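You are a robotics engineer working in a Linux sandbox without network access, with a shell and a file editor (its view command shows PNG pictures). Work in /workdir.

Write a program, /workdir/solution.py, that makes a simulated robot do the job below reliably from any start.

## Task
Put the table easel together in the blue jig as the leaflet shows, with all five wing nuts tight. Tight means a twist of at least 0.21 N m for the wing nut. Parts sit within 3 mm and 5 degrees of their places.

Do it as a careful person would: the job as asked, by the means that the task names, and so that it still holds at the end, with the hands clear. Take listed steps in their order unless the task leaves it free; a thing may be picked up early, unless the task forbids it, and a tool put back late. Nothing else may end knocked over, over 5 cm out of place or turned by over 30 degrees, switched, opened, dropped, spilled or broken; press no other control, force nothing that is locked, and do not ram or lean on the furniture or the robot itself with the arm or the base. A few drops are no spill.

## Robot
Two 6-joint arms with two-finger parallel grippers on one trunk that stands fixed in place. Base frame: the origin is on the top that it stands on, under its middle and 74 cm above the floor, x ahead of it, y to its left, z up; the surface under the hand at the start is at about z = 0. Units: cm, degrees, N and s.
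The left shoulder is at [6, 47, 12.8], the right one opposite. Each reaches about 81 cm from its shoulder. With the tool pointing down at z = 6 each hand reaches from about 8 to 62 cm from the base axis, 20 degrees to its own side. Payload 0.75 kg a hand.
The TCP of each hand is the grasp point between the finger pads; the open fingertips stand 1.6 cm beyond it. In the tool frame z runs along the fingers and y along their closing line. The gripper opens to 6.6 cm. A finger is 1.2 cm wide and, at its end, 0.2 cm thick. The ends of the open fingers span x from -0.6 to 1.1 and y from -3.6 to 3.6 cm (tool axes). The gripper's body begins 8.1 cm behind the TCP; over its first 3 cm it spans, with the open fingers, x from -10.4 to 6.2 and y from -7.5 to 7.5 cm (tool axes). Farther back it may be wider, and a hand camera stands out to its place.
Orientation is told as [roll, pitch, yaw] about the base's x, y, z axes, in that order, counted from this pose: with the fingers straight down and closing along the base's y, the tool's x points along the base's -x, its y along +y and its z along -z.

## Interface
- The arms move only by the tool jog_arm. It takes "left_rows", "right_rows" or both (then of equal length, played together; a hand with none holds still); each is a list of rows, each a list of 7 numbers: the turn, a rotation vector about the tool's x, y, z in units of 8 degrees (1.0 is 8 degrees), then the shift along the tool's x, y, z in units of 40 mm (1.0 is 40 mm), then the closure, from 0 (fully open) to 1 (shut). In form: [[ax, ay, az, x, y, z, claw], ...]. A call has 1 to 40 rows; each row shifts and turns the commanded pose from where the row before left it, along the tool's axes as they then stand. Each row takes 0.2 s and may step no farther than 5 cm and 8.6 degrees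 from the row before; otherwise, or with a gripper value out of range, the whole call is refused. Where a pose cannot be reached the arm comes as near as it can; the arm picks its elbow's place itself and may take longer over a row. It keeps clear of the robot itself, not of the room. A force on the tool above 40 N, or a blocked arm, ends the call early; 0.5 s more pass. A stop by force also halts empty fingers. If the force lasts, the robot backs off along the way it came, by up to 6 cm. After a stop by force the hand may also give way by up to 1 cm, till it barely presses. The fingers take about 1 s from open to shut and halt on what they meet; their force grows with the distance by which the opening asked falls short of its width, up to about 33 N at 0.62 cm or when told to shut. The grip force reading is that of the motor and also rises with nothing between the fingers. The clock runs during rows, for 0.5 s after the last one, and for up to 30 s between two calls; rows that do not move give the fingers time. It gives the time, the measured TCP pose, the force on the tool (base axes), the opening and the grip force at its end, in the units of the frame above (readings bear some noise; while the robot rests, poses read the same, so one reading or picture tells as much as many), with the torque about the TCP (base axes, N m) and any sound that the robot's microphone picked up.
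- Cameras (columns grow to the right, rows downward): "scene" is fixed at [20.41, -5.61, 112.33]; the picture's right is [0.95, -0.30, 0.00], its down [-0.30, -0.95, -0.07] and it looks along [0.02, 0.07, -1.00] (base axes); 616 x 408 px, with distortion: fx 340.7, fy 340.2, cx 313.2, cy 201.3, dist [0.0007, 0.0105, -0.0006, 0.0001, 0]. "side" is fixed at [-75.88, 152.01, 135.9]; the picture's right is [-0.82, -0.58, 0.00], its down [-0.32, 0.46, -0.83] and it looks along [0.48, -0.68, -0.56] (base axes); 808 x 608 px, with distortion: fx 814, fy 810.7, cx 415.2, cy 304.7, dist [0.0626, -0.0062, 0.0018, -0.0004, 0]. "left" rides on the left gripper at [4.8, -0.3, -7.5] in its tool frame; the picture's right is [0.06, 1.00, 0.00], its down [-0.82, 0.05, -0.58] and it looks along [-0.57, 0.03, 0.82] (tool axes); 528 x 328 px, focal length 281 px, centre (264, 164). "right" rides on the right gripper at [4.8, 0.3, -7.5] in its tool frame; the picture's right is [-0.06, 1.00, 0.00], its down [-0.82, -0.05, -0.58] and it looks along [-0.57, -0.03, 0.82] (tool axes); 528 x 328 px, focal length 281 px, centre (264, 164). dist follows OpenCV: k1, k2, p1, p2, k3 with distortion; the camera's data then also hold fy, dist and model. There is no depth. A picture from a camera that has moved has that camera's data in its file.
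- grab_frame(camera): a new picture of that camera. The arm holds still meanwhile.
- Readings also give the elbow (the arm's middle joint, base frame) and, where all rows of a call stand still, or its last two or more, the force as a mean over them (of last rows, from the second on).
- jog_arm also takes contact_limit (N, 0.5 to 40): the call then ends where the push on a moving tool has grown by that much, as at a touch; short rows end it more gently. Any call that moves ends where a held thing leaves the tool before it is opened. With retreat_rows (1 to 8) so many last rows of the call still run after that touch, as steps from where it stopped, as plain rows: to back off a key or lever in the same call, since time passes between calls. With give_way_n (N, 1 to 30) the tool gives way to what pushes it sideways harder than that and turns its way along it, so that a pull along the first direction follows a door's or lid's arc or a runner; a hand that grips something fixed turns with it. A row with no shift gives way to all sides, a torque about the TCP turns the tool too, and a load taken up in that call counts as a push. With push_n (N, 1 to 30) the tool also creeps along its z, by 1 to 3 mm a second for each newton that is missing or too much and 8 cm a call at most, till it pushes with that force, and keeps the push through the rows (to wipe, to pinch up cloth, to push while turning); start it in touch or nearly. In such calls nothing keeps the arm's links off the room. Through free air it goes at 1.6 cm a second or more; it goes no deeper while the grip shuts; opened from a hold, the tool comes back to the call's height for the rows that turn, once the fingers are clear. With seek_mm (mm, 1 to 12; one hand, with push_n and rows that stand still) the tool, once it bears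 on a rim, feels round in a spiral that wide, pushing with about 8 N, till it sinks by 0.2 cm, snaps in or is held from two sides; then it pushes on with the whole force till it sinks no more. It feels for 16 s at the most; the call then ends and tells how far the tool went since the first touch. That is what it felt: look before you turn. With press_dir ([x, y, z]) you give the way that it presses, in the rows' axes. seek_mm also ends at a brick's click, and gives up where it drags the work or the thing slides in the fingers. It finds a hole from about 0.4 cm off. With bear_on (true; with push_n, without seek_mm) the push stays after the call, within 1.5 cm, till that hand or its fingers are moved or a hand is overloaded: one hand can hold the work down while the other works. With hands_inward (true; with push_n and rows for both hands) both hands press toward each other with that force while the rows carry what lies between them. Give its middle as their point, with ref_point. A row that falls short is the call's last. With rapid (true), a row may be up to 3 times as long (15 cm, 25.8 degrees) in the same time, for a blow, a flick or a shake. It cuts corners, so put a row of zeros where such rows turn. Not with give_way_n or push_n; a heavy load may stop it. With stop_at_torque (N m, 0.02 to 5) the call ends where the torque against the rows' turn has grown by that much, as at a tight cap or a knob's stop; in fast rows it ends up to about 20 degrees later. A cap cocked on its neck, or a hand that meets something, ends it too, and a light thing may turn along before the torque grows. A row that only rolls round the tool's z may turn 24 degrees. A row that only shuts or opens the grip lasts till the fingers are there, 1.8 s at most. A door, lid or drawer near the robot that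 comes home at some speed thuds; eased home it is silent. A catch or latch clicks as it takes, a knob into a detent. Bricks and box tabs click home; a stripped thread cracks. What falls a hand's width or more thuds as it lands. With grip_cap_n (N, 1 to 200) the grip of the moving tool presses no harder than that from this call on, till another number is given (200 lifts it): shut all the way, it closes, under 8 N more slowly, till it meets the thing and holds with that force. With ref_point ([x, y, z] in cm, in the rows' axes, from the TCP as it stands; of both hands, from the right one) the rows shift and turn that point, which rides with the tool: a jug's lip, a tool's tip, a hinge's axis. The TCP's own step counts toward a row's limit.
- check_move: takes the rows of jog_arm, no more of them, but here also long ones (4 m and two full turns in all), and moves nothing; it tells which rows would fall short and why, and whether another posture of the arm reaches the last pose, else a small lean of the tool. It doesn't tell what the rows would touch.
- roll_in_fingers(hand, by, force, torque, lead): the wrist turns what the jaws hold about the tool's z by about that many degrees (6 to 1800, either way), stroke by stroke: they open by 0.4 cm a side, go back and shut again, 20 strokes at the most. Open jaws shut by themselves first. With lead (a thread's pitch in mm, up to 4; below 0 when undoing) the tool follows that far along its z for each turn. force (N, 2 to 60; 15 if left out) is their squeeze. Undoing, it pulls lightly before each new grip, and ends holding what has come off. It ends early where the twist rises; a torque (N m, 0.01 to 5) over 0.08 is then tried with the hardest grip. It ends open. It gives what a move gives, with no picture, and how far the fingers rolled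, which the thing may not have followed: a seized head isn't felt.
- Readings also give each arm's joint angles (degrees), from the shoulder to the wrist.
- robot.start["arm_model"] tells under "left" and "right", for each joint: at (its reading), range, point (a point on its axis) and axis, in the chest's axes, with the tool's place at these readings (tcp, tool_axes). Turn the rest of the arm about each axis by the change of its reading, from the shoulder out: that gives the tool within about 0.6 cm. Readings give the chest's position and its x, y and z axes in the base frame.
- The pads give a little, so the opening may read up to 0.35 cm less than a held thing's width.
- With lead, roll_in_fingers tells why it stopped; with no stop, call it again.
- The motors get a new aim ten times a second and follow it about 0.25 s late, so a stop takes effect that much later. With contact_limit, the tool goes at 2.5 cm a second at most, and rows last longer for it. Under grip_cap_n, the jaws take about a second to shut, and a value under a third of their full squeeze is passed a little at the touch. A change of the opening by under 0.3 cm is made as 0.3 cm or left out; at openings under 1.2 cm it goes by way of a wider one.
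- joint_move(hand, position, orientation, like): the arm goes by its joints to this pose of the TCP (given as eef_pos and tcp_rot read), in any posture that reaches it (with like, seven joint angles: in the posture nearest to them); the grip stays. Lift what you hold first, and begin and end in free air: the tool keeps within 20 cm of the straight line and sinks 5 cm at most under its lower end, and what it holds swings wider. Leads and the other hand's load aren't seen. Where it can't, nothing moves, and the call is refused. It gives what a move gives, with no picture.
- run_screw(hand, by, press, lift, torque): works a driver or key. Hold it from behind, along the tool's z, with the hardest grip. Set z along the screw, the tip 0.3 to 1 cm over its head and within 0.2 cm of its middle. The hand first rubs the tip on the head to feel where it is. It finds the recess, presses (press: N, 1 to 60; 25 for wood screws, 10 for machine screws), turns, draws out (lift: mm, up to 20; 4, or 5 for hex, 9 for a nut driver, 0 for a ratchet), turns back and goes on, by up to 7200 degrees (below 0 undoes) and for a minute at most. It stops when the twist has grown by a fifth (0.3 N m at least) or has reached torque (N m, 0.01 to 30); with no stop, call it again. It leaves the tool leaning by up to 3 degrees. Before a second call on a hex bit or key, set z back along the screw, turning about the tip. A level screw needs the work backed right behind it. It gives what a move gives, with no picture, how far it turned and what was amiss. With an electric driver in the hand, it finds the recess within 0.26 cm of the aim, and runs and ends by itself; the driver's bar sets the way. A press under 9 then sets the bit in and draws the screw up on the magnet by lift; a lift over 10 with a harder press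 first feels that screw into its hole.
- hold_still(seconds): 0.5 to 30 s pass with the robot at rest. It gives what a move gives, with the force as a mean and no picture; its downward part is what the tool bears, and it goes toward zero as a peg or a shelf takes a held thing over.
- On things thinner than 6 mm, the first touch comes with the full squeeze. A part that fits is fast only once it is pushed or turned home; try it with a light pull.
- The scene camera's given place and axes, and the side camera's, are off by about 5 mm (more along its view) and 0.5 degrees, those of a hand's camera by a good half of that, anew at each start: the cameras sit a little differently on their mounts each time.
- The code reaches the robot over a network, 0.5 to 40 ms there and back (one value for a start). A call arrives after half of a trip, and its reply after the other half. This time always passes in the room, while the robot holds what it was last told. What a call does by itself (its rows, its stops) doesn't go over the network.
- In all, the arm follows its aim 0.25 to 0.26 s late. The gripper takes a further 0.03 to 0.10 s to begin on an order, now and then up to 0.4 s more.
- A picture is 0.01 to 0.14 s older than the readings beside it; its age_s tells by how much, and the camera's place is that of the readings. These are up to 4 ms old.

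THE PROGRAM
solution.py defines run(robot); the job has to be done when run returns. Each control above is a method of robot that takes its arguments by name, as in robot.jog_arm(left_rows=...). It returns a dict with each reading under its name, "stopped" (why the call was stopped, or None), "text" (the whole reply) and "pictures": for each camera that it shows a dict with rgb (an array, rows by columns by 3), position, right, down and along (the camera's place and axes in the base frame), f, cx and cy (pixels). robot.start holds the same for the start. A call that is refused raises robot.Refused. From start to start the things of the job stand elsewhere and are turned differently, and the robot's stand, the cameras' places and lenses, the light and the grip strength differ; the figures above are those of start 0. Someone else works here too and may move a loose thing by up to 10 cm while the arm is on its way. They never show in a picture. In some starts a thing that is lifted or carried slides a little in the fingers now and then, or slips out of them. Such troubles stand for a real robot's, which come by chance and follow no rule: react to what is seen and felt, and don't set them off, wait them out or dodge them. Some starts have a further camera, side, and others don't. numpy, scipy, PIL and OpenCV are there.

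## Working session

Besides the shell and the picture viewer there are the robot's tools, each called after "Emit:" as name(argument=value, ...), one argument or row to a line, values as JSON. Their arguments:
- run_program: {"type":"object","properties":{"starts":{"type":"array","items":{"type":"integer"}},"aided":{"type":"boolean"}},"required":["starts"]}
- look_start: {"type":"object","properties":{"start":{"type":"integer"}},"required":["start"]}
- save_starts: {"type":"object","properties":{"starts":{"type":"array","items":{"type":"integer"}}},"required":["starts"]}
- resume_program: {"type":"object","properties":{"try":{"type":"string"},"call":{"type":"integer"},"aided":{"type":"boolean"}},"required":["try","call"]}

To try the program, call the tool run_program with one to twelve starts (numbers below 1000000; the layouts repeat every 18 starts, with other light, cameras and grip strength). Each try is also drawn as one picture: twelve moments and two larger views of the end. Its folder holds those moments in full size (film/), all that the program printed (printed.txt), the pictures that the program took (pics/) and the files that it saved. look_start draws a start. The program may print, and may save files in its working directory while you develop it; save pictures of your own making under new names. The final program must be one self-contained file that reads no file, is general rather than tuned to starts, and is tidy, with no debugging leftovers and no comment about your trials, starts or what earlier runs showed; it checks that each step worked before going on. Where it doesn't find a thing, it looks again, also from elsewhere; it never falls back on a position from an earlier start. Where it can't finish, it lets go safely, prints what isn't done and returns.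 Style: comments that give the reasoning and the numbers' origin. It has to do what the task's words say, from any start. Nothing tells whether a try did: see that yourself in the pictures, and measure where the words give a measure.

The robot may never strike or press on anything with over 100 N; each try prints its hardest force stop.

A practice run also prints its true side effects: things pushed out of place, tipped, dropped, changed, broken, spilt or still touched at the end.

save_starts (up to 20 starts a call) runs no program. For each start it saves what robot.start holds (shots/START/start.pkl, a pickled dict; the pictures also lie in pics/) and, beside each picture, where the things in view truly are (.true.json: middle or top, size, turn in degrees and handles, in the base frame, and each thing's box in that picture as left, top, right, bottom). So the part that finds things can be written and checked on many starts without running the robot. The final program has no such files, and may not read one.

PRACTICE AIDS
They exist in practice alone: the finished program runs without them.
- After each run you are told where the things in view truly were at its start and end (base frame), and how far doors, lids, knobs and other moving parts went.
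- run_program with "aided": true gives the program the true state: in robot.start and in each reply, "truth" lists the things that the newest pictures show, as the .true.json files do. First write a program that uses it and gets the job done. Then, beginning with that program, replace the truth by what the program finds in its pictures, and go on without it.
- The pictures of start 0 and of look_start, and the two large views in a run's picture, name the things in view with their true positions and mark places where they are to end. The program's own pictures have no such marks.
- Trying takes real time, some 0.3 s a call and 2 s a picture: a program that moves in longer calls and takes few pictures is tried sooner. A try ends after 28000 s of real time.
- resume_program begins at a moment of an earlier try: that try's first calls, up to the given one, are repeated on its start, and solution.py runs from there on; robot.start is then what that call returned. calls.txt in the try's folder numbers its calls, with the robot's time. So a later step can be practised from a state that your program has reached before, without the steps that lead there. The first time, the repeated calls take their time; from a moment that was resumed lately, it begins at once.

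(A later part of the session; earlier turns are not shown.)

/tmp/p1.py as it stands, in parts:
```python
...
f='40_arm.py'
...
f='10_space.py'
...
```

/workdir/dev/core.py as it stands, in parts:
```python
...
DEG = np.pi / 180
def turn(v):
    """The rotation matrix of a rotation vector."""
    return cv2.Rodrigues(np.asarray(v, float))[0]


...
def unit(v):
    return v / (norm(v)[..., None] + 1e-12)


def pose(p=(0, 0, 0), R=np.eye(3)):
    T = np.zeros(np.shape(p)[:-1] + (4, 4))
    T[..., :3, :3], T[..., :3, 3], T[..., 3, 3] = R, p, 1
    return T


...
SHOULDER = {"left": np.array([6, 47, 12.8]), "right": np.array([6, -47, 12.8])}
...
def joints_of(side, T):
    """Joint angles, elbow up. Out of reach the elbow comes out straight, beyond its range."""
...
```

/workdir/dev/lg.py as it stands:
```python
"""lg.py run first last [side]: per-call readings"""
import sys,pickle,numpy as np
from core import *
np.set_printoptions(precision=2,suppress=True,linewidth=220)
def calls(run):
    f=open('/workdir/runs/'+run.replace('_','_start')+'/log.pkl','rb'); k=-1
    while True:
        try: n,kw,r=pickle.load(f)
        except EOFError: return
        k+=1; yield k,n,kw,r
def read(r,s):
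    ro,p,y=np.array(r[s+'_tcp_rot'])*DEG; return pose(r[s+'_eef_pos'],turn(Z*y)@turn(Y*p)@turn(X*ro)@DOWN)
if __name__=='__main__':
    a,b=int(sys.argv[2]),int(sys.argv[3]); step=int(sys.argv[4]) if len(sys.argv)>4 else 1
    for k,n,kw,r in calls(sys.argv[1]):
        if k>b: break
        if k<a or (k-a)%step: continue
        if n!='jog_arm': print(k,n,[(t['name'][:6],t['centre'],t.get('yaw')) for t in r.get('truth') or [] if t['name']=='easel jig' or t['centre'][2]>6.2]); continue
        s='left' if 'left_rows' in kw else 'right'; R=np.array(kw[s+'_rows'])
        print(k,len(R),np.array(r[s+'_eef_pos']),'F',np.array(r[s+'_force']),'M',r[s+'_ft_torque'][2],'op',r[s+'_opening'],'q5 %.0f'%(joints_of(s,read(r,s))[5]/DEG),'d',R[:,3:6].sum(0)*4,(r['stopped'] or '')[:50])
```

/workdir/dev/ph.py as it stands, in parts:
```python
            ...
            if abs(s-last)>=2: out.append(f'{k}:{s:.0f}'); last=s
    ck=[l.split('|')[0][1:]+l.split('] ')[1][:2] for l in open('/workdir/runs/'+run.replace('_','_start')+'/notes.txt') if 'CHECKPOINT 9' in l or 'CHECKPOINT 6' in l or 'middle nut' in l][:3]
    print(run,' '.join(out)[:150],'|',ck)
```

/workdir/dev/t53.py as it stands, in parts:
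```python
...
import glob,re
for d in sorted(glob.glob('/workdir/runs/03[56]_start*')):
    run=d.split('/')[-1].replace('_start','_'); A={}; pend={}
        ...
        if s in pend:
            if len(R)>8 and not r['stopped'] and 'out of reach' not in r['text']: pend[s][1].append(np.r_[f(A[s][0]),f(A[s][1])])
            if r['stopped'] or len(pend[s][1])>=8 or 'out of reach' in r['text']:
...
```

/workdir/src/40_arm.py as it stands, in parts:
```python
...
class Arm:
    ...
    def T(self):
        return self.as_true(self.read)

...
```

```bash
cd /workdir/dev; cat > t54.py <<'E'
from lg import *
import glob,re
rows=[]
for d in sorted(glob.glob('/workdir/runs/03[56]_start*')):
    run=d.split('/')[-1].replace('_start','_'); A={}; pend={}; prev={}
    tight={int(l[1:l.index('|')]) for l in open(d+'/notes.txt') if '] tight' in l}
    for k,n,kw,r in calls(run):
        if n=='start':
            for s in('left','right'): A[s]=read(r,s)
            continue
        if n!='jog_arm': continue
        s='left' if 'left_rows' in kw else 'right'; R=np.array(kw[s+'_rows']); T=read(r,s)
        for row in R: A[s]=A[s]@pose(row[3:6]*4,turn(row[:3]*8*DEG))
        out=unit((T[:3,3]-SHOULDER[s])*(1,1,0)); f=lambda a:np.array([(T-a)[:3,3]@out,(T-a)[:3,3]@np.cross(Z,out),(T-a)[2,3],(joints_of(s,T)-joints_of(s,a))[5]/DEG])
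        oor='out of reach' in r['text']
        if s in pend:
            if len(R)>8 and not r['stopped'] and not oor: pend[s][1].append(f(A[s]))
            if r['stopped'] or len(pend[s][1])>=10 or oor:
                if len(pend[s][1])>5: rows.append((*pend[s][0],np.median(pend[s][1],0)))
                del pend[s]
        if k-1 in tight: pend[s]=((run,k,s[0],oor,prev[s],f(A[s]),r[s+'_opening'],r[s+'_ft_torque'][2]),[])
        prev[s]=f(A[s])
        if r['stopped']: A[s]=T
        elif oor: A[s]=pose(A[s][:3,3],T[:3,:3]) if 0 else A[s]@pose(R=turn(Z*f(A[s])[3]*DEG))
for r in sorted(rows,key=lambda r:r[4][3])[::3]: print(r[0],r[1],r[2],int(r[3]),'before',r[4].round(1),'after',r[5].round(1),'later',r[8].round(1))
for o in(0,1): M=np.array([r[8] for r in rows if r[3]==o]); print(o,len(M),M.mean(0),M.std(0))
E
python t54.py | cut -c1-220
```

```text
036_216 1335 l 0 before [-0.1  0.3  0.3 -6.1] after [-0.2 -1.   0.3 -1.5] later [-0.  -0.1  0.3 -0.9]
036_216 1426 l 0 before [-0.1 -0.1 -0.1 -5.5] after [-0.1 -0.1 -0.2 -0.4] later [-0.1 -0.1  0.3 -0.5]
036_221 1188 r 0 before [-0.1  0.  -0.2 -5.1] after [-0.1  0.  -0.2 -0.2] later [-0.  -0.   0.2 -0.1]
035_200 1421 r 0 before [ 0.1 -0.1  0.3 -4.9] after [ 0.1 -0.3  0.3 -0.7] later [ 0.3  0.1  0.1 -1.4]
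036_217 1068 r 1 before [-0.2 -0.1 -0.2 -4.8] after [-0.2 -0.1 -0.3 -6.2] later [-0.   0.1 -0.3  0.7]
036_230 1297 r 0 before [ 0.2 -0.1  0.1 -4.8] after [ 0.1 -0.1  0.  -0.2] later [ 0.1  0.2 -0.  -1.1]
036_221 1323 r 0 before [ 0.1 -0.1  0.1 -4.7] after [ 0.1 -0.1  0.1 -0.3] later [ 0.3  0.1  0.1 -0.9]
036_230 814 r 0 before [ 0.1  0.   0.2 -4.6] after [ 0.1  0.   0.2 -0.5] later [ 0.2  0.1  0.  -0.6]
036_221 1090 r 1 before [-0.2 -0.  -0.3 -4.4] after [-0.2 -0.  -0.6 -4.9] later [ 0.1  0.4 -0.1  1. ]
036_221 1234 r 0 before [ 0.2  0.2 -0.3 -4.3] after [ 0.1  0.2 -0.3 -0.6] later [ 0.   0.  -0.3 -0.4]
036_226 1352 r 0 before [ 0.2 -0.1  0.1 -4.3] after [ 0.1 -0.1  0.  -0.4] later [-0.2 -0.2  0.2 -0.3]
036_224 1701 r 0 before [-0.1 -0.1  0.1 -4.2] after [-0.  -0.   0.1 -0.4] later [-0.1 -0.   0.3 -0.4]
036_252 1515 r 1 before [-0.1 -0.7 -0.1 -4.1] after [-0.1 -0.7 -0.2 -4.1] later [0.1 0.6 0.3 1.5]
036_234 1364 r 0 before [ 0.1  0.5 -0.3 -4. ] after [ 0.1  0.1 -0.3 -1. ] later [-0.  -0.   0.2 -0.8]
035_214 1152 r 0 before [ 0.1 -0.2 -0.1 -3.9] after [ 0.1 -0.1 -0.1 -0.5] later [ 0.2  0.1  0.  -1.2]
036_232 1138 r 0 before [-0.  -0.2  0.2 -3.9] after [-0.1 -0.1  0.1  0.1] later [-0.2  0.1  0.4  0.2]
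035_213 668 r 0 before [-0.2 -0.  -0.2 -3.8] after [-0.1 -0.  -0.2 -0.3] later [ 0.2  0.   0.2 -0.6]
035_198 1432 r 1 before [-0.1 -0.7 -0.2 -3.7] after [-0.1 -0.6 -0.2 -4.6] later [-0.4  0.2 -0.   1. ]
035_199 880 r 0 before [-0.1 -0.4 -0.2 -3.6] after [-0.  -0.3 -0.2 -0.5] later [ 0.3 -0.1  0.2 -0.7]
036_216 1780 l 1 before [-0.2 -0.3  0.3 -3.6] after [-0.2 -0.4  0.3 -4.5] later [ 0.1 -0.1 -0.3  0.7]
035_200 1077 r 0 before [-0.  -0.2 -0.1 -3.5] after [ 0.  -0.2 -0.1 -0.5] later [ 0.2  0.1  0.2 -0.8]
036_224 868 r 0 before [-0.3 -0.  -0.2 -3.5] after [-0.1  0.  -0.  -0.5] later [ 0.2  0.   0.1 -0.5]
036_217 1022 r 0 before [-0.2 -0.6  0.  -3.4] after [-0.2 -0.6 -0.  -3.3] later [-0.1  0.   0.3 -0.1]
036_216 1380 l 1 before [ 0.  -0.   0.2 -3.4] after [ 0.  -0.   0.2 -3.7] later [ 0.  -0.1  0.1  0.3]
036_230 1248 r 0 before [-0.  -0.1 -0.  -3.3] after [-0.  -0.1 -0.   0.1] later [ 0.1 -0.  -0.4  0.2]
036_234 1597 r 1 before [-0.  -0.3  0.1 -3.2] after [-0.1 -0.2  0.1 -4.3] later [-0.3  0.2  0.3  0.1]
036_234 1268 r 0 before [-0.  -0.5  0.  -3.2] after [-0.   0.3  0.  -0. ] later [-0.1  0.3  0.3  0.1]
036_216 1239 r 1 before [-0.1 -0.3  0.1 -3.2] after [-0.2 -0.3  0.  -3.9] later [ 0.1  0.1  0.3 -0. ]
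036_226 1054 r 0 before [-0.3 -0.7 -0.  -3.1] after [-0.3 -0.7 -0.  -3.5] later [ 0.3 -0.   0.3 -0.9]
036_217 1114 r 0 before [-0.  -0.3  0.3 -3.1] after [-0.1 -0.3  0.3 -3.2] later [-0.   0.   0.  -0.2]
036_232 820 r 0 before [-0.1 -0.1 -0.2 -3.1] after [-0.1 -0.1 -0.2 -0.1] later [ 0.1 -0.1  0.2 -0.5]
036_232 680 r 0 before [-0.2 -0.4  0.  -3. ] after [-0.1 -0.1  0.  -0.1] later [-0.   0.1  0.3  0. ]
036_216 784 r 1 before [-0.3 -0.1 -0.1 -3. ] after [-0.3 -0.1 -0.1 -3.2] later [0.1 0.1 0.5 0.2]
036_252 1331 r 0 before [-0.  -0.5 -0.2 -3. ] after [-0.  -0.5 -0.3 -3.1] later [-0.1 -0.   0.3 -0.4]
036_224 1608 r 0 before [ 0.1 -0.3  0.4 -3. ] after [ 0.1 -0.2  0.3 -0.3] later [ 0.  -0.1 -0.2 -0.1]
035_205 1101 r 0 before [-0.1 -0.4  0.4 -3. ] after [0.  0.  0.4 0. ] later [-0.1  0.  -0.5 -0.1]
035_202 678 r 0 before [-0.1 -0.2 -0.2 -2.9] after [ 0.1 -0.2 -0.2 -0.1] later [ 0.1  0.1  0.2 -0.2]
035_215 749 r 0 before [-0.  -0.2 -0.2 -2.9] after [-0.  -0.2 -0.2 -0.4] later [ 0.   0.  -0.1 -0.5]
036_248 1213 r 0 before [ 0.1 -0.1 -0.1 -2.9] after [ 0.1 -0.1 -0.1 -0.2] later [-0.1 -0.1  0.2 -0.1]
036_228 1205 r 0 before [-0.1  0.2 -0.3 -2.9] after [-0.   0.1 -0.3 -0.6] later [ 0.1  0.  -0.  -0.4]
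036_217 823 r 1 before [-0.   0.1 -0.3 -2.9] after [-0.1  0.5 -0.3 -3.1] later [0.2 0.1 0.6 0.3]
035_199 1092 r 0 before [-0.1 -0.2  0.3 -2.8] after [-0.1 -0.2  0.3 -2.9] later [-0.   0.  -0.7 -0.2]
036_216 1058 r 1 before [ 0.1 -0.1  0.4 -2.8] after [ 0.1 -0.   0.5 -5.3] later [ 0.1  0.   0.  -0.3]
035_214 841 r 0 before [-0.1 -0.3 -0.1 -2.8] after [-0.1 -0.2 -0.1 -0.2] later [0.1 0.1 0.3 0.1]
036_248 883 r 0 before [ 0.1 -0.1 -0.  -2.7] after [ 0.1  0.  -0.   0.4] later [-0.1  0.2 -0.   0.3]
036_234 1175 r 0 before [-0.1  0.  -0.4 -2.7] after [-0.1  0.  -0.5 -2.6] later [ 0.  -0.  -0.6  0.1]
036_252 1375 r 0 before [-0.1 -0.2 -0.1 -2.6] after [-0.1 -0.2 -0.1 -2.9] later [-0.   0.1 -0.1  0.1]
036_228 865 r 0 before [-0.2 -0.2 -0.3 -2.6] after [-0.1 -0.2 -0.3 -0.2] later [ 0.1  0.1  0.4 -0.1]
036_252 709 r 0 before [-0.2 -0.2  0.1 -2.5] after [-0.2 -0.2  0.1 -2.2] later [ 0.1  0.   0.2 -0.2]
036_234 1407 r 0 before [ 0.1  0.1 -0.  -2.4] after [ 0.1  0.1 -0.  -2.6] later [ 0.   0.2  0.2 -0.5]
036_228 1256 r 0 before [-0.1  0.   0.1 -2.3] after [-0.1  0.   0.1  0.2] later [ 0.  -0.   0.4  0.6]
035_215 965 r 0 before [ 0.  -0.1 -0.2 -1.9] after [ 0.1 -0.  -0.4  0.2] later [-0.1  0.4 -0.1  0.2]
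0 126 [ 0.05  0.05  0.11 -0.33] [0.15 0.13 0.23 0.49]
1 28 [0.06 0.11 0.17 0.2 ] [0.14 0.18 0.29 0.59]
```

```bash
cd /workdir; wc -l src/*; cat src/40_arm.py
```

```text
    12 src/00_head.py
   132 src/10_space.py
   232 src/20_shapes.py
   180 src/30_sight.py
   264 src/35_find.py
   357 src/40_arm.py
   283 src/50_look.py
   480 src/60_handle.py
   289 src/70_job.py
  2229 total

# ------------------------------------------------------------------ arms

# What must stay clear, in the tool frame: the gripper's body as the task gives
# it, with 1 cm more for the camera block on its -x side, and the wrist behind it.
BODY = np.vstack([np.vstack([corners, Solid(corners, BLACK, 2.5).edges[:, :3]])
                  for corners in (box((-11.4, 6.2), (-3, 3), (-8.1, -13)), box((-4, 4), (-7.5, 7.5), (-8.1, -13)),
                                  box((-4.5, 4.5), (-4.5, 4.5), (-13, -24)))])


def hand_points(opening):
    return np.vstack([BODY, both_fingers(BLADE + MID_BLADE, opening)])


class Trouble(Exception):
    """A step did not work; whoever catches this looks again or gives up."""


class Unreachable(Trouble):
    """The arm has no posture for what was asked."""


class Room:
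    """The free space. The bench's corner and the leaflet lie at fixed distances from where the jig was set out."""

    def __init__(self, things):
        self.jig = np.array([25.0, 0])     # the tightest case, until the jig has been seen
        self.things, self.charted, self.chart = things, None, None

    @property
    def relief(self):
        state = [thing.T.tobytes() for thing in self.things()]
        if state != self.charted:
            self.charted, self.chart = state, Relief(self.things())
        return self.chart

    def open_at(self, points):
        """Which points are clear of the walls, the slanting leaflet, the arms' feet and the camera's pole."""
        x, y, z = np.moveaxis(points, -1, 0)
        jig_x, jig_y = self.jig
        behind = np.where(abs(y - jig_y) < 32, jig_x + 18.5 + 0.5 * z, jig_x + 39)
        off_robot = (np.hypot(x, y) > 6.5 - 2.3 * ramp(z, 7, 10)) & (np.hypot(x - 6, abs(y) - 47) > 7.5)
        return (y > jig_y - 55.5) & (x < behind) & off_robot

    def on_table(self, points):
        """Which points lie over open table; the floor beyond its edges is as warm in colour as wood."""
        return self.open_at(points) & (points[..., 0] > 3) & (points[..., 1] < self.jig[1] + 60)

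    def spares_arm(self, side, q, opening, margin=0.0):
        """Whether a posture keeps the elbow off the side wall, and the hand off the arm's own foot.

        Near its foot an arm leans back; its elbow is about 5 cm thick. The room
        that the robot keeps round the five-sided foot was measured with check_move."""
        points = app(tool_of(side, q), hand_points(opening))
        out, z = points[..., :2] - SHOULDER[side][:2], points[..., 2]
        foot = np.interp(z, (8, 11, 15.5, 18), (12, 8, 8, 0)) - 0.6 * np.cos(5 * heading(out)) * (z < 11)
        return (elbow_of(side, q)[..., 1] > self.jig[1] - 50.6 + margin) & (norm(out) > foot + margin).all(-1)


class Arm:
    """One arm. Poses given to it and by it are true poses, corrected by its calibration."""

    def __init__(self, robot, side, room):
        self.robot, self.side, self.room = robot, side, room
        self.offsets, self.shift = np.zeros(6), np.zeros(3)   # of the joints' zeros, and of the arm's foot
        self.take(robot.start)
        self.aim = self.read
        self.given_mount = self.mount = inv(self.read) @ View(robot.start["pictures"][side], self.opening).read
        self.gape = min(self.opening, OPEN)       # the opening that is asked for
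        self.cast = None                          # how red this arm's camera shows grey
        self.whims = cycle(np.array([0, 20, -20]) * DEG)     # so that a second look is taken from elsewhere
        self.pressed = 0.0                        # how far the last descent's aim went on after the touch

    def take(self, reply):
        roll, pitch, yaw = np.array(reply[self.side + "_tcp_rot"]) * DEG
        self.read = pose(reply[self.side + "_eef_pos"], turn(Z * yaw) @ turn(Y * pitch) @ turn(X * roll) @ DOWN)
        self.opening = reply[self.side + "_opening"]
        self.force, self.torque = np.array(reply[self.side + "_force"]), np.array(reply[self.side + "_ft_torque"])

    def as_true(self, T):
        return pose(self.shift) @ tool_of(self.side, joints_of(self.side, T) + self.offsets)

    def as_read(self, T):
        return tool_of(self.side, self.joints(T))

    def joints(self, T):
        return joints_of(self.side, pose(-self.shift) @ T) - self.offsets

    @property
    def T(self):
        return self.as_true(self.read)

    @property
    def wrist(self):
        """The angle at which the last joint is aimed."""
        return joints_of(self.side, self.aim)[5]

    def strain(self, poses, opening, margin=5):
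        """How awkward each of a stack of poses is: near the joints' ends, or with the gripper's body near the ground.

        It is infinite where the arm cannot go, keeping margin degrees from those ends."""
        q = self.joints(poses)
        play = np.minimum(q - LOWEST, HIGHEST - q) / DEG
        strain, k = np.full(len(poses), np.inf), np.flatnonzero((play > margin).all(1) & (poses[:, 2, 2] < -np.cos(57 * DEG)))
        k = k[self.room.open_at(app(poses[k], hand_points(opening))).all(1)]
        k = k[self.room.spares_arm(self.side, q[k], opening, 0.2)]
        headroom = self.room.relief.headroom(app(poses[k], BODY), 1)
        strain[k] = np.where(headroom > 0.7, 2 * (ramp(-play[k], -25, 0) ** 2).sum(1) + ramp(-headroom, -2.2, -0.7), np.inf)
        return strain

    def reaches(self, T, opening, margin=5):
        return self.strain(T[None], opening, margin)[0] < np.inf

    # -------------------------------------------------------------- moving

    def rows(self, aims):
        """Rows that take the tool through these aims, which are poses as read. A row may be 5 cm and 8.6 degrees long."""
        rows = []
        for aim in aims:
            # An aim past a joint's range would stop the call, and might do so for every way out of an odd posture.
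            aim = tool_of(self.side, np.clip(joints_of(self.side, aim), LOWEST + DEG, HIGHEST - DEG))
            start, whole = self.aim, gap(aim, self.aim)
            count = int(max(norm(whole[:3]) / 4.8, norm(whole[3:]) / DEG / 8.4)) + 1
            for k in range(count):
                reached = moved(start, whole * (k + 1) / count)
                step, self.aim = inv(self.aim) @ reached, reached
                rows.append([*map(float, np.r_[turn_of(step) / DEG / 8, step[:3, 3] / 4, 1 - self.gape / OPEN])])
        return rows

    def play(self, rows, **options):
        """Gives why the arm stopped early, or None."""
        for first in range(0, len(rows), 40):
            try:
                reply = self.robot.jog_arm(**{self.side + "_rows": rows[first:first + 40]}, **options)
            except self.robot.Refused as refusal:
                raise Trouble(f"the {self.side} arm refused a move: {refusal}")
            self.take(reply)
            stopped = reply["stopped"] or ("out of reach" if "out of reach" in reply["text"] else None)
            if stopped:
                self.aim = self.read     # a stop drops the command
                return stopped
        return None

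    def gripping(self, opening):
        """A row that only works the fingers."""
        self.gape = opening
        return [[0, 0, 0, 0, 0, 0, float(1 - opening / OPEN)]]

    def rolling(self, angle, per_row=23 * DEG):
        """Rows that only roll the wrist, to this angle of its joint."""
        by = angle - self.wrist
        count = int(abs(by) / per_row) + 1
        self.aim = self.aim @ pose(R=turn(Z * by))
        return [[0, 0, float(by / count / DEG / 8), 0, 0, 0, float(1 - self.gape / OPEN)]] * count

    def aiming(self, T):
        """Rows that aim straight at a pose near by, but leave the wrist's roll as it is."""
        aim = self.eased(tool_of(self.side, np.r_[self.joints(T)[:5], self.wrist]))
        return [] if np.allclose(aim, self.aim, atol=1e-3) else self.rows([aim])

    def follow(self, aims):
        stopped = self.play(self.rows(aims) + self.gripping(self.gape))
        if stopped and stopped != "out of reach":
            raise Trouble(f"the {self.side} arm was {stopped}")
        # Falling a little short does no harm, since every next step starts from the readings.
        if stopped and norm(gap(aims[-1], self.read) * (1, 1, 1, 15, 15, 15)) > 3:
            raise Unreachable(f"the {self.side} arm does not get to {np.round(aims[-1][:3, 3])}")

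    def way(self, start, end, step):
        """Aims from start to end: the place goes straight, the axes as the joints take them, so no joint wraps."""
        q0, q1 = joints_of(self.side, start), joints_of(self.side, end)
        fine = np.linspace(0, 1, 25)
        axes = [tool_of(self.side, q0 + s * (q1 - q0))[:3, :3] for s in fine]
        swing = max(norm(turn_of(a.T @ b)) for a, b in zip(axes, axes[1:])) * 24 / DEG
        n = int(np.ceil(max(norm(end[:3, 3] - start[:3, 3]) / step, swing / 7.5, 1)))
        # Half steps at both ends ease the start and the stop.
        shares = (np.arange(n) + 0.5) / n if n > 2 else np.arange(1, n) / n
        return [pose(start[:3, 3] + s * (end[:3, 3] - start[:3, 3]), tool_of(self.side, q0 + s * (q1 - q0))[:3, :3])
                for s in shares] + [end]

    def overreach(self, T):
        """For a pose as read: the level direction along the arm, and how far along it the wrist lies beyond SPAN."""
        wrist = T[:3, 3] - T[:3, 2] * HAND - SHOULDER[self.side]
        return unit(wrist * (1, 1, 0)), norm(wrist[:2]) - np.sqrt(max(0, SPAN ** 2 - wrist[2] ** 2))

    def drawn_in(self, T):
        out, beyond = self.overreach(T)
        return moved(T, -out * max(0, beyond))

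    def eased(self, T):
        """The pose as read, shifted level along the arm until the arm can take it."""
        T, out = self.drawn_in(T), self.overreach(T)[0]
        for _ in range(80):
            q = joints_of(self.side, T)
            if q[2] < HIGHEST[2] - DEG and self.room.spares_arm(self.side, q, max(self.gape, self.opening)):
                break
            T = moved(T, out * 0.2)
        return T

    def course(self, poses, step):
        """The aims that lead through these poses."""
        aims = [self.eased(self.as_read(poses[0]))]
        for before, T in zip(poses, poses[1:]):
            if not np.allclose(before, T):
                aims += map(self.eased, self.way(aims[-1], self.eased(self.as_read(T)), step))
        return aims

    def faults(self, route, points):
        """At how many of a route's aims a joint would pass its range, or these points of the tool would touch."""
        aims = np.array(self.course(route, 3))
        q, swept = joints_of(self.side, aims), app(self.as_true(aims), points)
        return (3 * ((q < LOWEST) | (q > HIGHEST)).any(1).sum() + (~self.room.open_at(swept).all(1)).sum()
                + (self.room.relief.headroom(swept, 1) < 1.2).sum())

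    def travel(self, T, height, load=np.zeros((0, 3)), step=3.5):
        """Up to at least this height, across, and down to T. load lists points of what the tool carries.

        Where the direct way would touch something, the tool goes higher, or does its turning over open ground."""
        here, points = self.as_true(self.aim), np.vstack([hand_points(self.gape), load])
        best = np.inf, None
        for yard, lift in ((0, 0), (0, 3), (18, 0), (33, 0), (18, 4), (33, 4), (0, 7)):
            start, end = (raised(P, max(0, height + lift - P[2, 3])) for P in (here, T))
            over = self.room.jig[0] - 3, np.sign(SHOULDER[self.side][1]) * yard, max(start[2, 3], end[2, 3])
            route = [start, pose(over, start[:3, :3]), pose(over, end[:3, :3]), end] if yard else [start, end]
            best = min(best, (self.faults(route, points), route), key=lambda entry: entry[0])
            if best[0] == 0:
                break
        if best[0]: note("route", faults=int(best[0]), n=len(best[1]), why=why_route(self, best[1], points))
        self.follow(self.course([here, *best[1], T], step))

    def miss(self, T):
        """The step that the tool still has to make to T, by the readings."""
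        return gap(self.as_read(T), self.read)

    def nudged(self, step):
        """The aim for a small step from where the tool is. It moves by the same joint angles, so it keeps its lead."""
        change = joints_of(self.side, self.drawn_in(moved(self.read, step))) - joints_of(self.side, self.read)
        return self.eased(tool_of(self.side, joints_of(self.side, self.aim) + change))

    def withdraw(self, distance):
        heights = np.linspace(0, distance, int(distance / 0.7) + 2)[1:]
        self.follow([self.nudged(Z * height) for height in heights])

    def correction(self, T):
        """The sideways and turning step toward T, less what is too small for the sticking joints to follow."""
        miss = self.miss(T)
        out = unit((T[:3, 3] - SHOULDER[self.side]) * (1, 1, 0))
        along = out * (miss[:3] @ out)
        parts = (along, 0.02), (miss[:3] * (1, 1, 0) - along, 0.025), (miss[3:5], 0.5 * DEG), (miss[5:], 0.08 * DEG)
        along, across, tip, swing = (part * max(0, 1 - slack / (norm(part) + 1e-9)) for part, slack in parts)
        step = np.r_[along + across, tip, swing]
        return step / max(1, norm(step[:3]) / 1.5, norm(step[3:]) / DEG / 5)

    def sink(self, T, meet=0.0, within=0.1, press=4):
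        """Come down onto T, steering until the height meet above it. Gives how far above T the tool ends.

        The soft joints rest millimetres off their aim, but keep that lead while
        they go on one way; so the steps shrink toward the meeting and never go
        back. A touch is told by the upward force passing that of friction by press."""
        # The arm gives 8 N a cm at 50 cm from its shoulder but 50 N at 20 cm, so there it feels in shorter steps.
        feel = np.clip(0.005 * norm(T[:2, 3] - SHOULDER[self.side][:2]), 0.09, 0.25)
        friction, waits, behind = 4.0, 0, 0.0
        for _ in range(70):
            miss = self.miss(T)
            height = -miss[2]
            if height < 0.05 or behind > 7 * feel or self.force[2] > friction + press * (1 if behind > 0.8 * feel else 3):
                break
            step = self.correction(T) * (0.8 if height > meet + 1 else 0.55 if height > meet - 0.1 else 0)
            down = max(min(0.14, feel), 0.27 * (height - meet - 0.3)) if height > meet - 0.3 else min(feel, height + 0.05)
            if 0 < height - meet < 0.5 and norm(miss[:2]) > within and waits < 4:
                down, waits = 0.03, waits + 1
            self.follow([self.nudged(step - np.r_[0, 0, down, 0, 0, 0])])
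            gone = height + self.miss(T)[2]
            behind = max(0, behind + 0.8 * down - gone)
            if gone > 0.6 * down and height > meet + 0.4:
                friction = max(friction, self.force[2])
        self.pressed = behind / 0.8
        return -self.miss(T)[2]

    def grip(self, opening, lift=0.0):
        """Work the fingers, after raising the aim by lift. A stop by force halts them, so they get a second order."""
        if self.play(self.rows([self.nudged(Z * lift)] if lift else []) + self.gripping(opening)):
            self.play(self.gripping(opening))

    # -------------------------------------------------------------- seeing

    def see(self):
        view = View(self.robot.grab_frame(camera=self.side)["pictures"][self.side], self.opening)
        view.cast = self.cast
        self.settle_view(view)
        return view

    def settle_view(self, view):
        view.place(self.as_true(view.read @ inv(self.given_mount)), self.mount)

    def calibrate_mount(self, views):
        """Find the camera's true place on the hand from the fingers' outline, which all pictures share."""
        fingers = Thing("fingers", np.eye(4), blade_outline())
        for view in views:
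            view.T, view.open = self.given_mount, np.ones_like(view.open)
        fit = Fit([(view, fingers) for view in views], [], (0.2, 0.2, 0.2, 0.1, 0.1, 0.1), (24, 20, 14, 10, 6, 4, 3, 2))
        self.mount = inv(fingers.T) @ self.given_mount
        for view in views:
            self.settle_view(view)
        return fit.score

    def sighting(self, view, jig, fit):
        """What a view with the jig fitted in it says: the joints' angles, the camera's pose in the jig's frame, its weight."""
        lever = np.eye(6)
        lever[:3, 3:] = np.cross(view.T[:3, 3] - jig.middle, np.eye(3))
        # Constant zero errors leave about 0.7 mm and 0.15 degrees of a camera's pose unexplained.
        spread = lever @ np.linalg.inv(fit.information) @ lever.T + np.diag([0.07] * 3 + [0.15 * DEG] * 3) ** 2
        weight = np.linalg.cholesky(np.linalg.inv(spread)).T
        return joints_of(self.side, view.read @ inv(self.given_mount)), inv(jig.T) @ view.T, weight

    def calibrate_joints(self, sightings, jig, jig_is_known):
        """Find the joints' zero errors that make all sightings agree, and the jig's place if it is new. Gives their misfit."""
        # The first arm sets the frame; the second one's foot may stand a centimetre or two off in it.
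        scale = np.r_[np.array([1, 1, 1, 2.5, 2.5, 2.5]) * DEG,
                      (1.5, 1.5, 0.3, 0, 0, 0) if jig_is_known else (0, 0, 0.3, 5, 5, 0.3)]
        flat = level(*jig.T[:2, 3], 0, heading(jig.T[:3, 0]))

        def unpack(x):
            offsets, shift, (dx, dy, yaw) = np.split(x * scale, (6, 9))
            return offsets, shift, moved(flat, np.array([dx, dy, 0, 0, 0, yaw]))

        def misfit(x):
            offsets, shift, T = unpack(x)
            return np.concatenate([x] + [weight @ gap(T @ camera, pose(shift) @ tool_of(self.side, q + offsets) @ self.mount)
                                         for q, camera, weight in sightings])

        solution = least_squares(misfit, np.zeros(12), loss="soft_l1", f_scale=2)
        self.offsets, self.shift, jig.T = unpack(solution.x)
        return np.sqrt(np.mean(solution.fun[12:] ** 2))

    def viewpoint(self, point, R, distance, row=100):
        """The tool pose with axes R whose camera sees the point at this distance, mid-picture in this row."""
        sight = app(self.mount, unit(np.array([0, (row - 164) / 281, 1])) * distance)
        return pose(point - R @ sight, R)

    def glance(self, point, distance, yaw, pitch=0, roll=0, row=100, floor=14):
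        """Picture a point from the reachable pose nearest to the one wished for (pitch and roll in degrees)."""
        point = np.asarray(point, float)
        sideways = np.cross(unit((point - SHOULDER[self.side]) * (1, 1, 0)), Z)
        changes = box((0, 1, -1, 2, -2, 3, -3), (0, 1, -1, 2, -2, 3, -3, 4, -4), (0, 1, 2, -1, -2))
        for swing, lean, nearer in sorted(changes, key=lambda change: np.dot(change, change)):
            R = hanging(yaw + swing * 20 * DEG, sideways * lean * 8 * DEG) @ turn(np.array([roll, pitch, 0]) * DEG)
            T = self.viewpoint(point, R, distance * (1 - 0.1 * nearer), row)
            tips = app(T, both_fingers(BLADE, self.gape))
            if self.reaches(T, self.gape) and self.room.relief.headroom(tips, 2) > 1.5:
                self.travel(T, floor)
                return self.see()
        raise Unreachable(f"the {self.side} camera cannot look at {np.round(point)}")

    def bearing(self, point):
        return heading(point - SHOULDER[self.side])
```

```bash
cd /workdir; cat src/70_job.py
```

```text
# ------------------------------------------------------------------ the job

# With the fingers as a fork round its wings, a nut trails the wrist by LAG. Each stroke ends near the wrist's limit.
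LAG, STROKE_END = 30 * DEG, 165 * DEG
FORK, PAST_WINGS = 1.5, 4.4      # openings: just wider than a nut's body, and clear of its wing tips
TIGHT = 0.4                      # N m as read: the 0.21 asked, plus the wrist's friction and as much again as margin
ENTERS, TRAVEL = 0.2, 0.6        # a nut sinks this far over its stud before the thread takes, and then has this far to go
ADVANCE = 0.05                   # a stroke makes half a turn, and the pitch is 1 mm
TRIES, MISHAPS = 7, 18           # how often one step is tried, and how many mishaps the whole job may have


class Job(Hands):
    def __init__(self, robot):
        super().__init__(robot)
        self.begun = set()       # the studs on which a nut has been let go
        self.troubles = 0

    def stud(self, kind, side):
        """The foot of a rail's peg: side is 1 for the left one, 0 for the middle one and -1 for the right one."""
        rail = next(thing for thing in self.built if thing.kind == kind)
        spacing, height = (LEDGE_STUD, LEDGE_HEIGHT) if kind == "ledge" else (HEAD_STUD, RAIL_HEIGHT)
        return app(rail.T, (side * spacing * np.sign(rail.T[:3, 0] @ self.jig.T[:3, 1]), 0, height))

    # -------------------------------------------------------------- checking

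    def measure(self, arm, kind, seat, mapped=None):
        """The part at or near a seat (a pose in the jig's frame), measured against the jig from two sides; or None."""
        part, long, views = Thing(kind, self.jig.T @ seat), kind in LONG_PARTS, []
        self.use(arm).gape, whim = OPEN, next(arm.whims) * (self.troubles > 0)
        self.loose.append(part)
        try:
            for s in (-1, 1):
                point = app(part.T, part.shape.middle + X * s * 0.6 * part.shape.radius * long)
                views.append(arm.glance(point, 20, arm.bearing(point) + s * 35 * DEG + whim, 10, row=80) if long else
                             arm.glance(point, 16, arm.bearing(point) + s * 45 * DEG + whim, -12, row=130, floor=12))
        finally:
            self.forget(part)
        self.align(views, [part])
        # A nut may stand at any turn and anywhere up its stud, and the prop may have swung about its own.
        starts = ([level(0, 0, z, yaw) for z in (0, TRAVEL / 2, TRAVEL) for yaw in AROUND / 2] if kind == "nut" else
                  [level(0, 0, 0, yaw * DEG) for yaw in (range(-30, 31, 3) if kind == "prop" else (0,))])
        doubt = (0.2, 0.2, 0.3, 1, 2, 1) if long else (0.06, 0.06, 0.2, 2, 2, 10 if kind == "nut" else 0.1)
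        parts = [Thing(kind, self.jig.T @ seat @ start) for start in starts]
        radii = (10,) * long + (6, 4, 3, 2, 2)
        scores = [Fit([(view, part) for view in views], self.world(mapped), doubt, radii).score for part in parts]
        part = parts[np.argmax(scores)]
        note("measured", part, views[0], score=max(scores), gap=gap(part.T, self.jig.T @ seat), second=dump(views[1]), tr=tr(part.kind, part.middle))
        return part if max(scores) > (0.5 if kind == "nut" else 0.4) else None

    def inspect(self, arm, kind, seat):
        """Count the part just let go as built if it is in its seat: the 3 mm allowed, and 1 mm for the measuring.

        Heights are measured less surely, but a long part that has missed its seat lies 7 mm too high at one end."""
        part = self.measure(arm, kind, seat)
        T, length = self.jig.T @ seat, SHAPES[kind].corners[:, 0]
        ends = np.outer([length.min(), length.max()], X) * (kind in LONG_PARTS)
        allowed = (0.4, 0.4, 0.55) if kind in LONG_PARTS else 0.33
        if not part or norm((app(part.T, ends) - app(T, ends)) / allowed).max() > 1:
            self.loose += [part] if part and kind in LONG_PARTS else []
            raise Trouble(f"the {kind} is not in its seat")
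        self.loose = [thing for thing in self.loose if norm(thing.middle - part.middle) > 2]
        self.built.append(part if kind == "nut" else Thing(kind, T))
        self.part = self.taken_at = None

    # -------------------------------------------------------------- laying in

    def build(self, kind, goals, depth):
        self.fetch(kind, goals)
        arm, seat = self.hold.arm, inv(self.jig.T) @ self.hold.goal
        # The fingers may reach below a washer; it then drops the rest of the way down its stud.
        drop = max(0, 0.1 - app(self.hold.G, FINGERTIP)[:, 2].min()) if kind == "washer" else 0
        self.set_down(raised(seat, drop), depth - drop)
        self.let_go(4)
        self.inspect(arm, kind, seat)

    def rail(self, kind):
        x, z = (LEDGE_X, PLATE) if kind == "ledge" else (HEAD_X, RISER)
        self.build(kind, [self.jig.T @ level(x, 0, z, s * 90 * DEG) for s in (1, -1)], 0.9)

    def slat_seat(self, kind, side):
        head, foot = self.stud("head rail", side), self.stud("ledge", side)
        return raised(level(*head, heading(head - foot)), SLAT * (kind == "prop"))

    def slat(self, kind, side):
        self.build(kind, [self.slat_seat(kind, side)], (STUD if side else LONG_STUD) - SLAT * (kind == "prop"))

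    def washer(self):
        point = self.stud("head rail", 0) + Z * (SLAT + LEAF)
        self.build("washer", [level(*point, yaw) for yaw in np.arange(24) * 15 * DEG], LONG_STUD - SLAT - LEAF)

    # -------------------------------------------------------------- screwing

    def twist(self, arm):
        """The torque with which the tool's turning is resisted."""
        return -arm.torque @ arm.T[:3, 2]

    def stroke(self, arm, T):
        """Turn the nut on with the fork kept at T. Gives whether it got tight."""
        for _ in range(4):
            stopped = arm.play(arm.aiming(T) + arm.rolling(STROKE_END), stop_at_torque=0.15)
            # A fork that has pinched the wings for a moment ends the call as if it had lost them.
            if (stopped and "left the tool" not in stopped) or self.twist(arm) > 0.15:
                for _ in range(6):
                    if self.twist(arm) < TIGHT and arm.wrist + 6 * DEG < HIGHEST[5] - 2 * DEG:
                        arm.play(arm.aiming(T) + arm.rolling(arm.wrist + 6 * DEG, 3.1 * DEG) + arm.gripping(arm.gape))
            if self.twist(arm) > TIGHT or arm.wrist > STROKE_END - 10 * DEG:
                break
        return self.twist(arm) > TIGHT

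    def swing_back(self, arm, T, angle, lead):
        """Open the fingers, roll back to this angle and get them centred over T. Gives the aim's sideways lead, improved.

        Rolling shakes the joints loose, so that here the arm rests within a few millimetres of its aim,
        though at a long reach up to 0.9 cm below it. The open fingertips of a leaning hand sweep lower still."""
        axis = T[:3, 2]
        above = moved(T, -axis * (0.7 + 0.04 * (180 - tilt(T))))
        for k in range(5):
            shake = arm.rolling if k else lambda _: []
            arm.play(arm.gripping(PAST_WINGS) + arm.aiming(moved(above, lead)) + shake(angle + 45 * DEG) + arm.rolling(angle))
            off = np.cross(np.cross(axis, (T - arm.T)[:3, 3]), axis)
            lead = np.clip(lead + 0.4 * off, -0.7, 0.7)
            if k: note("settle", k=k, off=off, lead=lead)
            # The pads reach only 0.35 cm past the wrist's axis on their short side.
            if norm(off) < 0.22 + 0.04 * k:
                return lead
        raise Trouble("the hand does not stay over the nut")

    def screw(self, arm, seat, undo):
        """Run the nut that stands between the fingers on its stud tight, half a turn at a time; or undo it by one stroke."""
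        lean, lead = 180 - tilt(arm.T), np.zeros(3)
        wings = arm.wrist + heading(self.part.T[:3, 0] @ arm.as_true(arm.aim)[:3, :3])
        to_go = np.clip(self.part.T[2, 3] - seat[2, 3], 0, TRAVEL)
        # With the fingertips on the seat's level, the wrist's axis is to meet the stud's 0.6 cm above them.
        R = self.jig.T[:3, :3].T @ arm.T[:3, :3]
        work = pose(seat[:3, 3] + 0.6 * Z - (TIP - 0.6) * R[:, 2], R)
        for k in range(round(to_go / ADVANCE) + 8):
            if k < 2 or k % 3 == 0:
                seen = self.sighted(work, arm.see())
            # The fingertips keep beside the nut's body, which centres the fork, and well above what it clamps.
            T = raised(seen, 0.35 + max(0, to_go - k * ADVANCE) / 2 + 0.012 * lean)
            earliest = (-15 if undo else -100) * DEG
            start = (wings - earliest) % np.pi + earliest
            lead = self.swing_back(arm, T, start, lead)
            note("stroke", k=k, off=(T - arm.T)[:3, 3], lead=lead, seen=seen[:3, 3], start=start / DEG, tr=tr("wing nut", T[:3, 3]))
            arm.play(arm.aiming(moved(T, lead)) + arm.gripping(FORK))
            if arm.opening > FORK + 0.4:
                wings += np.pi / 2       # the pads have met the wings' tips
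            elif undo:
                arm.play(arm.rolling(start - 140 * DEG))
                return
            elif self.stroke(arm, moved(T, lead)):
                note("tight", k=k, M=self.twist(arm), off=(T - arm.T)[:3, 3], op=arm.opening, lean=lean)
                return
            elif norm((T - arm.T)[:2, 3]) > 0.8:
                raise Trouble("the fork has slipped off the nut")
            else:
                wings = max(start, arm.wrist - LAG)
        raise Trouble("the nut does not get tight")

    def set_on(self, goals):
        """Fetch a nut, set it on its stud and start its thread. Gives the arm."""
        self.fetch("nut", goals)
        arm, G = self.hold.arm, self.hold.G
        self.set_down(inv(self.jig.T) @ self.hold.goal, ENTERS)
        # The thread takes within 10 degrees. Turned much farther in a firm grip, the nut would drag the jig about.
        arm.play(arm.rolling(min(arm.wrist + 40 * DEG, STROKE_END + 5 * DEG), 10 * DEG), stop_at_torque=0.15)
        self.part.T, self.hold = arm.T @ inv(G), None
        # With the press taken off first, the hand does not drop as the fingers open.
        arm.play(arm.aiming(arm.T) + arm.gripping(FORK))
        return arm

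    def straddle(self, holds, goals, opening, meet):
        """Bring open fingers down round something that is built in, in the best of the holds. Gives the arm."""
        hold = cheapest(self.delivers(self.with_arms(holds), np.array(goals), 0, 2.5))
        if not hold:
            raise Trouble("no hand reaches that far")
        arm, T = self.use(hold.arm), inv(self.jig.T) @ hold.goal @ hold.G
        arm.gape = opening
        arm.travel(raised(self.jig.T @ T, 3.5), CARRY + 3)
        if arm.sink(self.sighted(T, arm.see()), meet) > 0.4:
            raise Trouble(f"the fingers do not get down beside the {self.part.kind}")
        return arm

    def nut(self, rail, side, undo=False):
        stack = SLAT if side else SLAT + LEAF + WASHER
        point = self.stud(rail, side) + Z * stack
        seat = inv(self.jig.T) @ level(*point)
        self.built = [thing for thing in self.built if thing.kind != "nut" or norm(thing.middle - point) > 3]
        self.part = self.measure(self.onlooker(point), "nut", seat) if (rail, side) in self.begun else None
        goals = [self.jig.T @ seat @ level(0, 0, TRAVEL, yaw) for yaw in np.arange(24) * 15 * DEG]
        arm = self.straddle(seating_holds("nut"), goals, PAST_WINGS, 1.7) if self.part else self.set_on(goals)
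        self.begun.add((rail, side))
        self.taken_at = None
        self.screw(arm, seat, undo)
        arm.grip(PAST_WINGS)
        arm.withdraw(4)
        self.inspect(arm, "nut", seat)

    def astray(self, prop):
        """Measure by what angles the prop's leg stands up from the mast and lies off its line."""
        seat = inv(self.jig.T) @ self.slat_seat("prop", 0)
        seen = self.measure(self.onlooker(prop.middle), "prop", seat, prop)
        if not seen:
            raise Trouble("the prop is not to be seen on its stud")
        self.part, prop.T = prop, seen.T
        return -seen.T[2, 0], abs(gap(prop.T, self.jig.T @ seat)[5])

    def straighten(self, prop, swing):
        """Close the fingers over the prop's place, which swings it back. Open, they leave it 2.4 cm to either side."""
        holds = holds_across("prop", (-np.clip(1.8 / np.tan(swing), 4.5, 12),), (0, np.pi), (0, -10, 10, -20))
        arm = self.straddle(holds, [self.slat_seat("prop", 0)], OPEN, 0.8)
        arm.grip(WIDTH["prop"])
        note("squeezed", op=arm.opening, F=arm.force, tr=tr("prop", prop.middle, 30), jig=tr("jig", prop.middle, 30))
        arm.grip(OPEN)
        arm.withdraw(4)
        prop.T = self.slat_seat("prop", 0)

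    def fold(self, prop):
        """Press the prop's leg down on the mast with shut fingers, for its stiff hinge stays where it was pushed."""
        holds = holds_across("prop", (-13,), (0, np.pi), (0, -10, 10, -20))
        prop.T = self.slat_seat("prop", 0)
        # A hold has the fingertips 0.65 cm below the leg's top.
        self.straddle(holds, [raised(prop.T, 0.6)], 0, 1.5).withdraw(4)
        note("folded", tr=tr("prop leg", prop.middle, 30))

    def middle_nut(self):
        """The prop hangs on this stud alone. A finger may swing it aside, and the tight nut would lock it so."""
        prop = next(thing for thing in self.built if thing.kind == "prop")
        for _ in range(3):
            self.nut("head rail", 0)
            rise, swing = self.astray(prop)
            note("astray", rise=rise / DEG, swing=swing / DEG, tr=tr("prop leg", prop.middle, 30))
            if rise > 0.7 * DEG:
                self.fold(prop)
            if swing < 3 * DEG:
                return
            self.nut("head rail", 0, undo=True)
            self.part = prop
            self.straighten(prop, swing)
        raise Trouble("the prop does not come straight")

    # -------------------------------------------------------------- all in all

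    def steps(self):
        """Getting to know the bench, then the leaflet's steps in their order."""
        return [("calibrating the right arm", self.calibrate, self.right),
                ("looking over the right side", self.survey, self.right, "rail board", ("ledge", "head rail")),
                ("calibrating the left arm", self.calibrate, self.left),
                ("looking over the left side", self.survey, self.left, "leg board", ("leg", "mast", "prop")),
                ("the ledge", self.rail, "ledge"), ("the head rail", self.rail, "head rail"),
                ("the right leg", self.slat, "leg", -1), ("the left leg", self.slat, "leg", 1),
                ("the mast", self.slat, "mast", 0), ("the prop", self.slat, "prop", 0), ("the washer", self.washer),
                ("the ledge's right nut", self.nut, "ledge", -1), ("the head rail's right nut", self.nut, "head rail", -1),
                ("the middle nut", self.middle_nut), ("the ledge's left nut", self.nut, "ledge", 1),
                ("the head rail's left nut", self.nut, "head rail", 1)]

    def attempt(self, name, step, *arguments):
        """Do a step, and after a mishap look again and do it anew. Gives whether it is done."""
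        for attempt in range(TRIES):
            try:
                if attempt and step not in (self.calibrate, self.survey):
                    self.recover()
                step(*arguments)
                return True
            except Exception as trouble:      # a picture that defeats the sums is a mishap like any other
                note("TROUBLE", step=name, why=str(trouble)[:110] if isinstance(trouble, Trouble) else traceback.format_exc(limit=-3))
                print(f"Trouble with {name}: {trouble}.")
                self.troubles += 1
                if self.troubles > MISHAPS:
                    break
        return False

    def stand_clear(self):
        """Put down what is held, and take both hands away from the work."""
        for action in (self.put_back, self.free_hands, lambda: self.use(None)):
            try:
                action()
            except Trouble as trouble:
                print(f"Trouble while standing clear: {trouble}.")


def run(robot):
    job = Job(robot)
    left = job.steps()
    while left and job.attempt(*left[0]):
        left.pop(0)
    job.stand_clear()
    print("Not done: " + ", ".join(step[0] for step in left) + "." if left else "The easel is together, with all five nuts tight.")
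```

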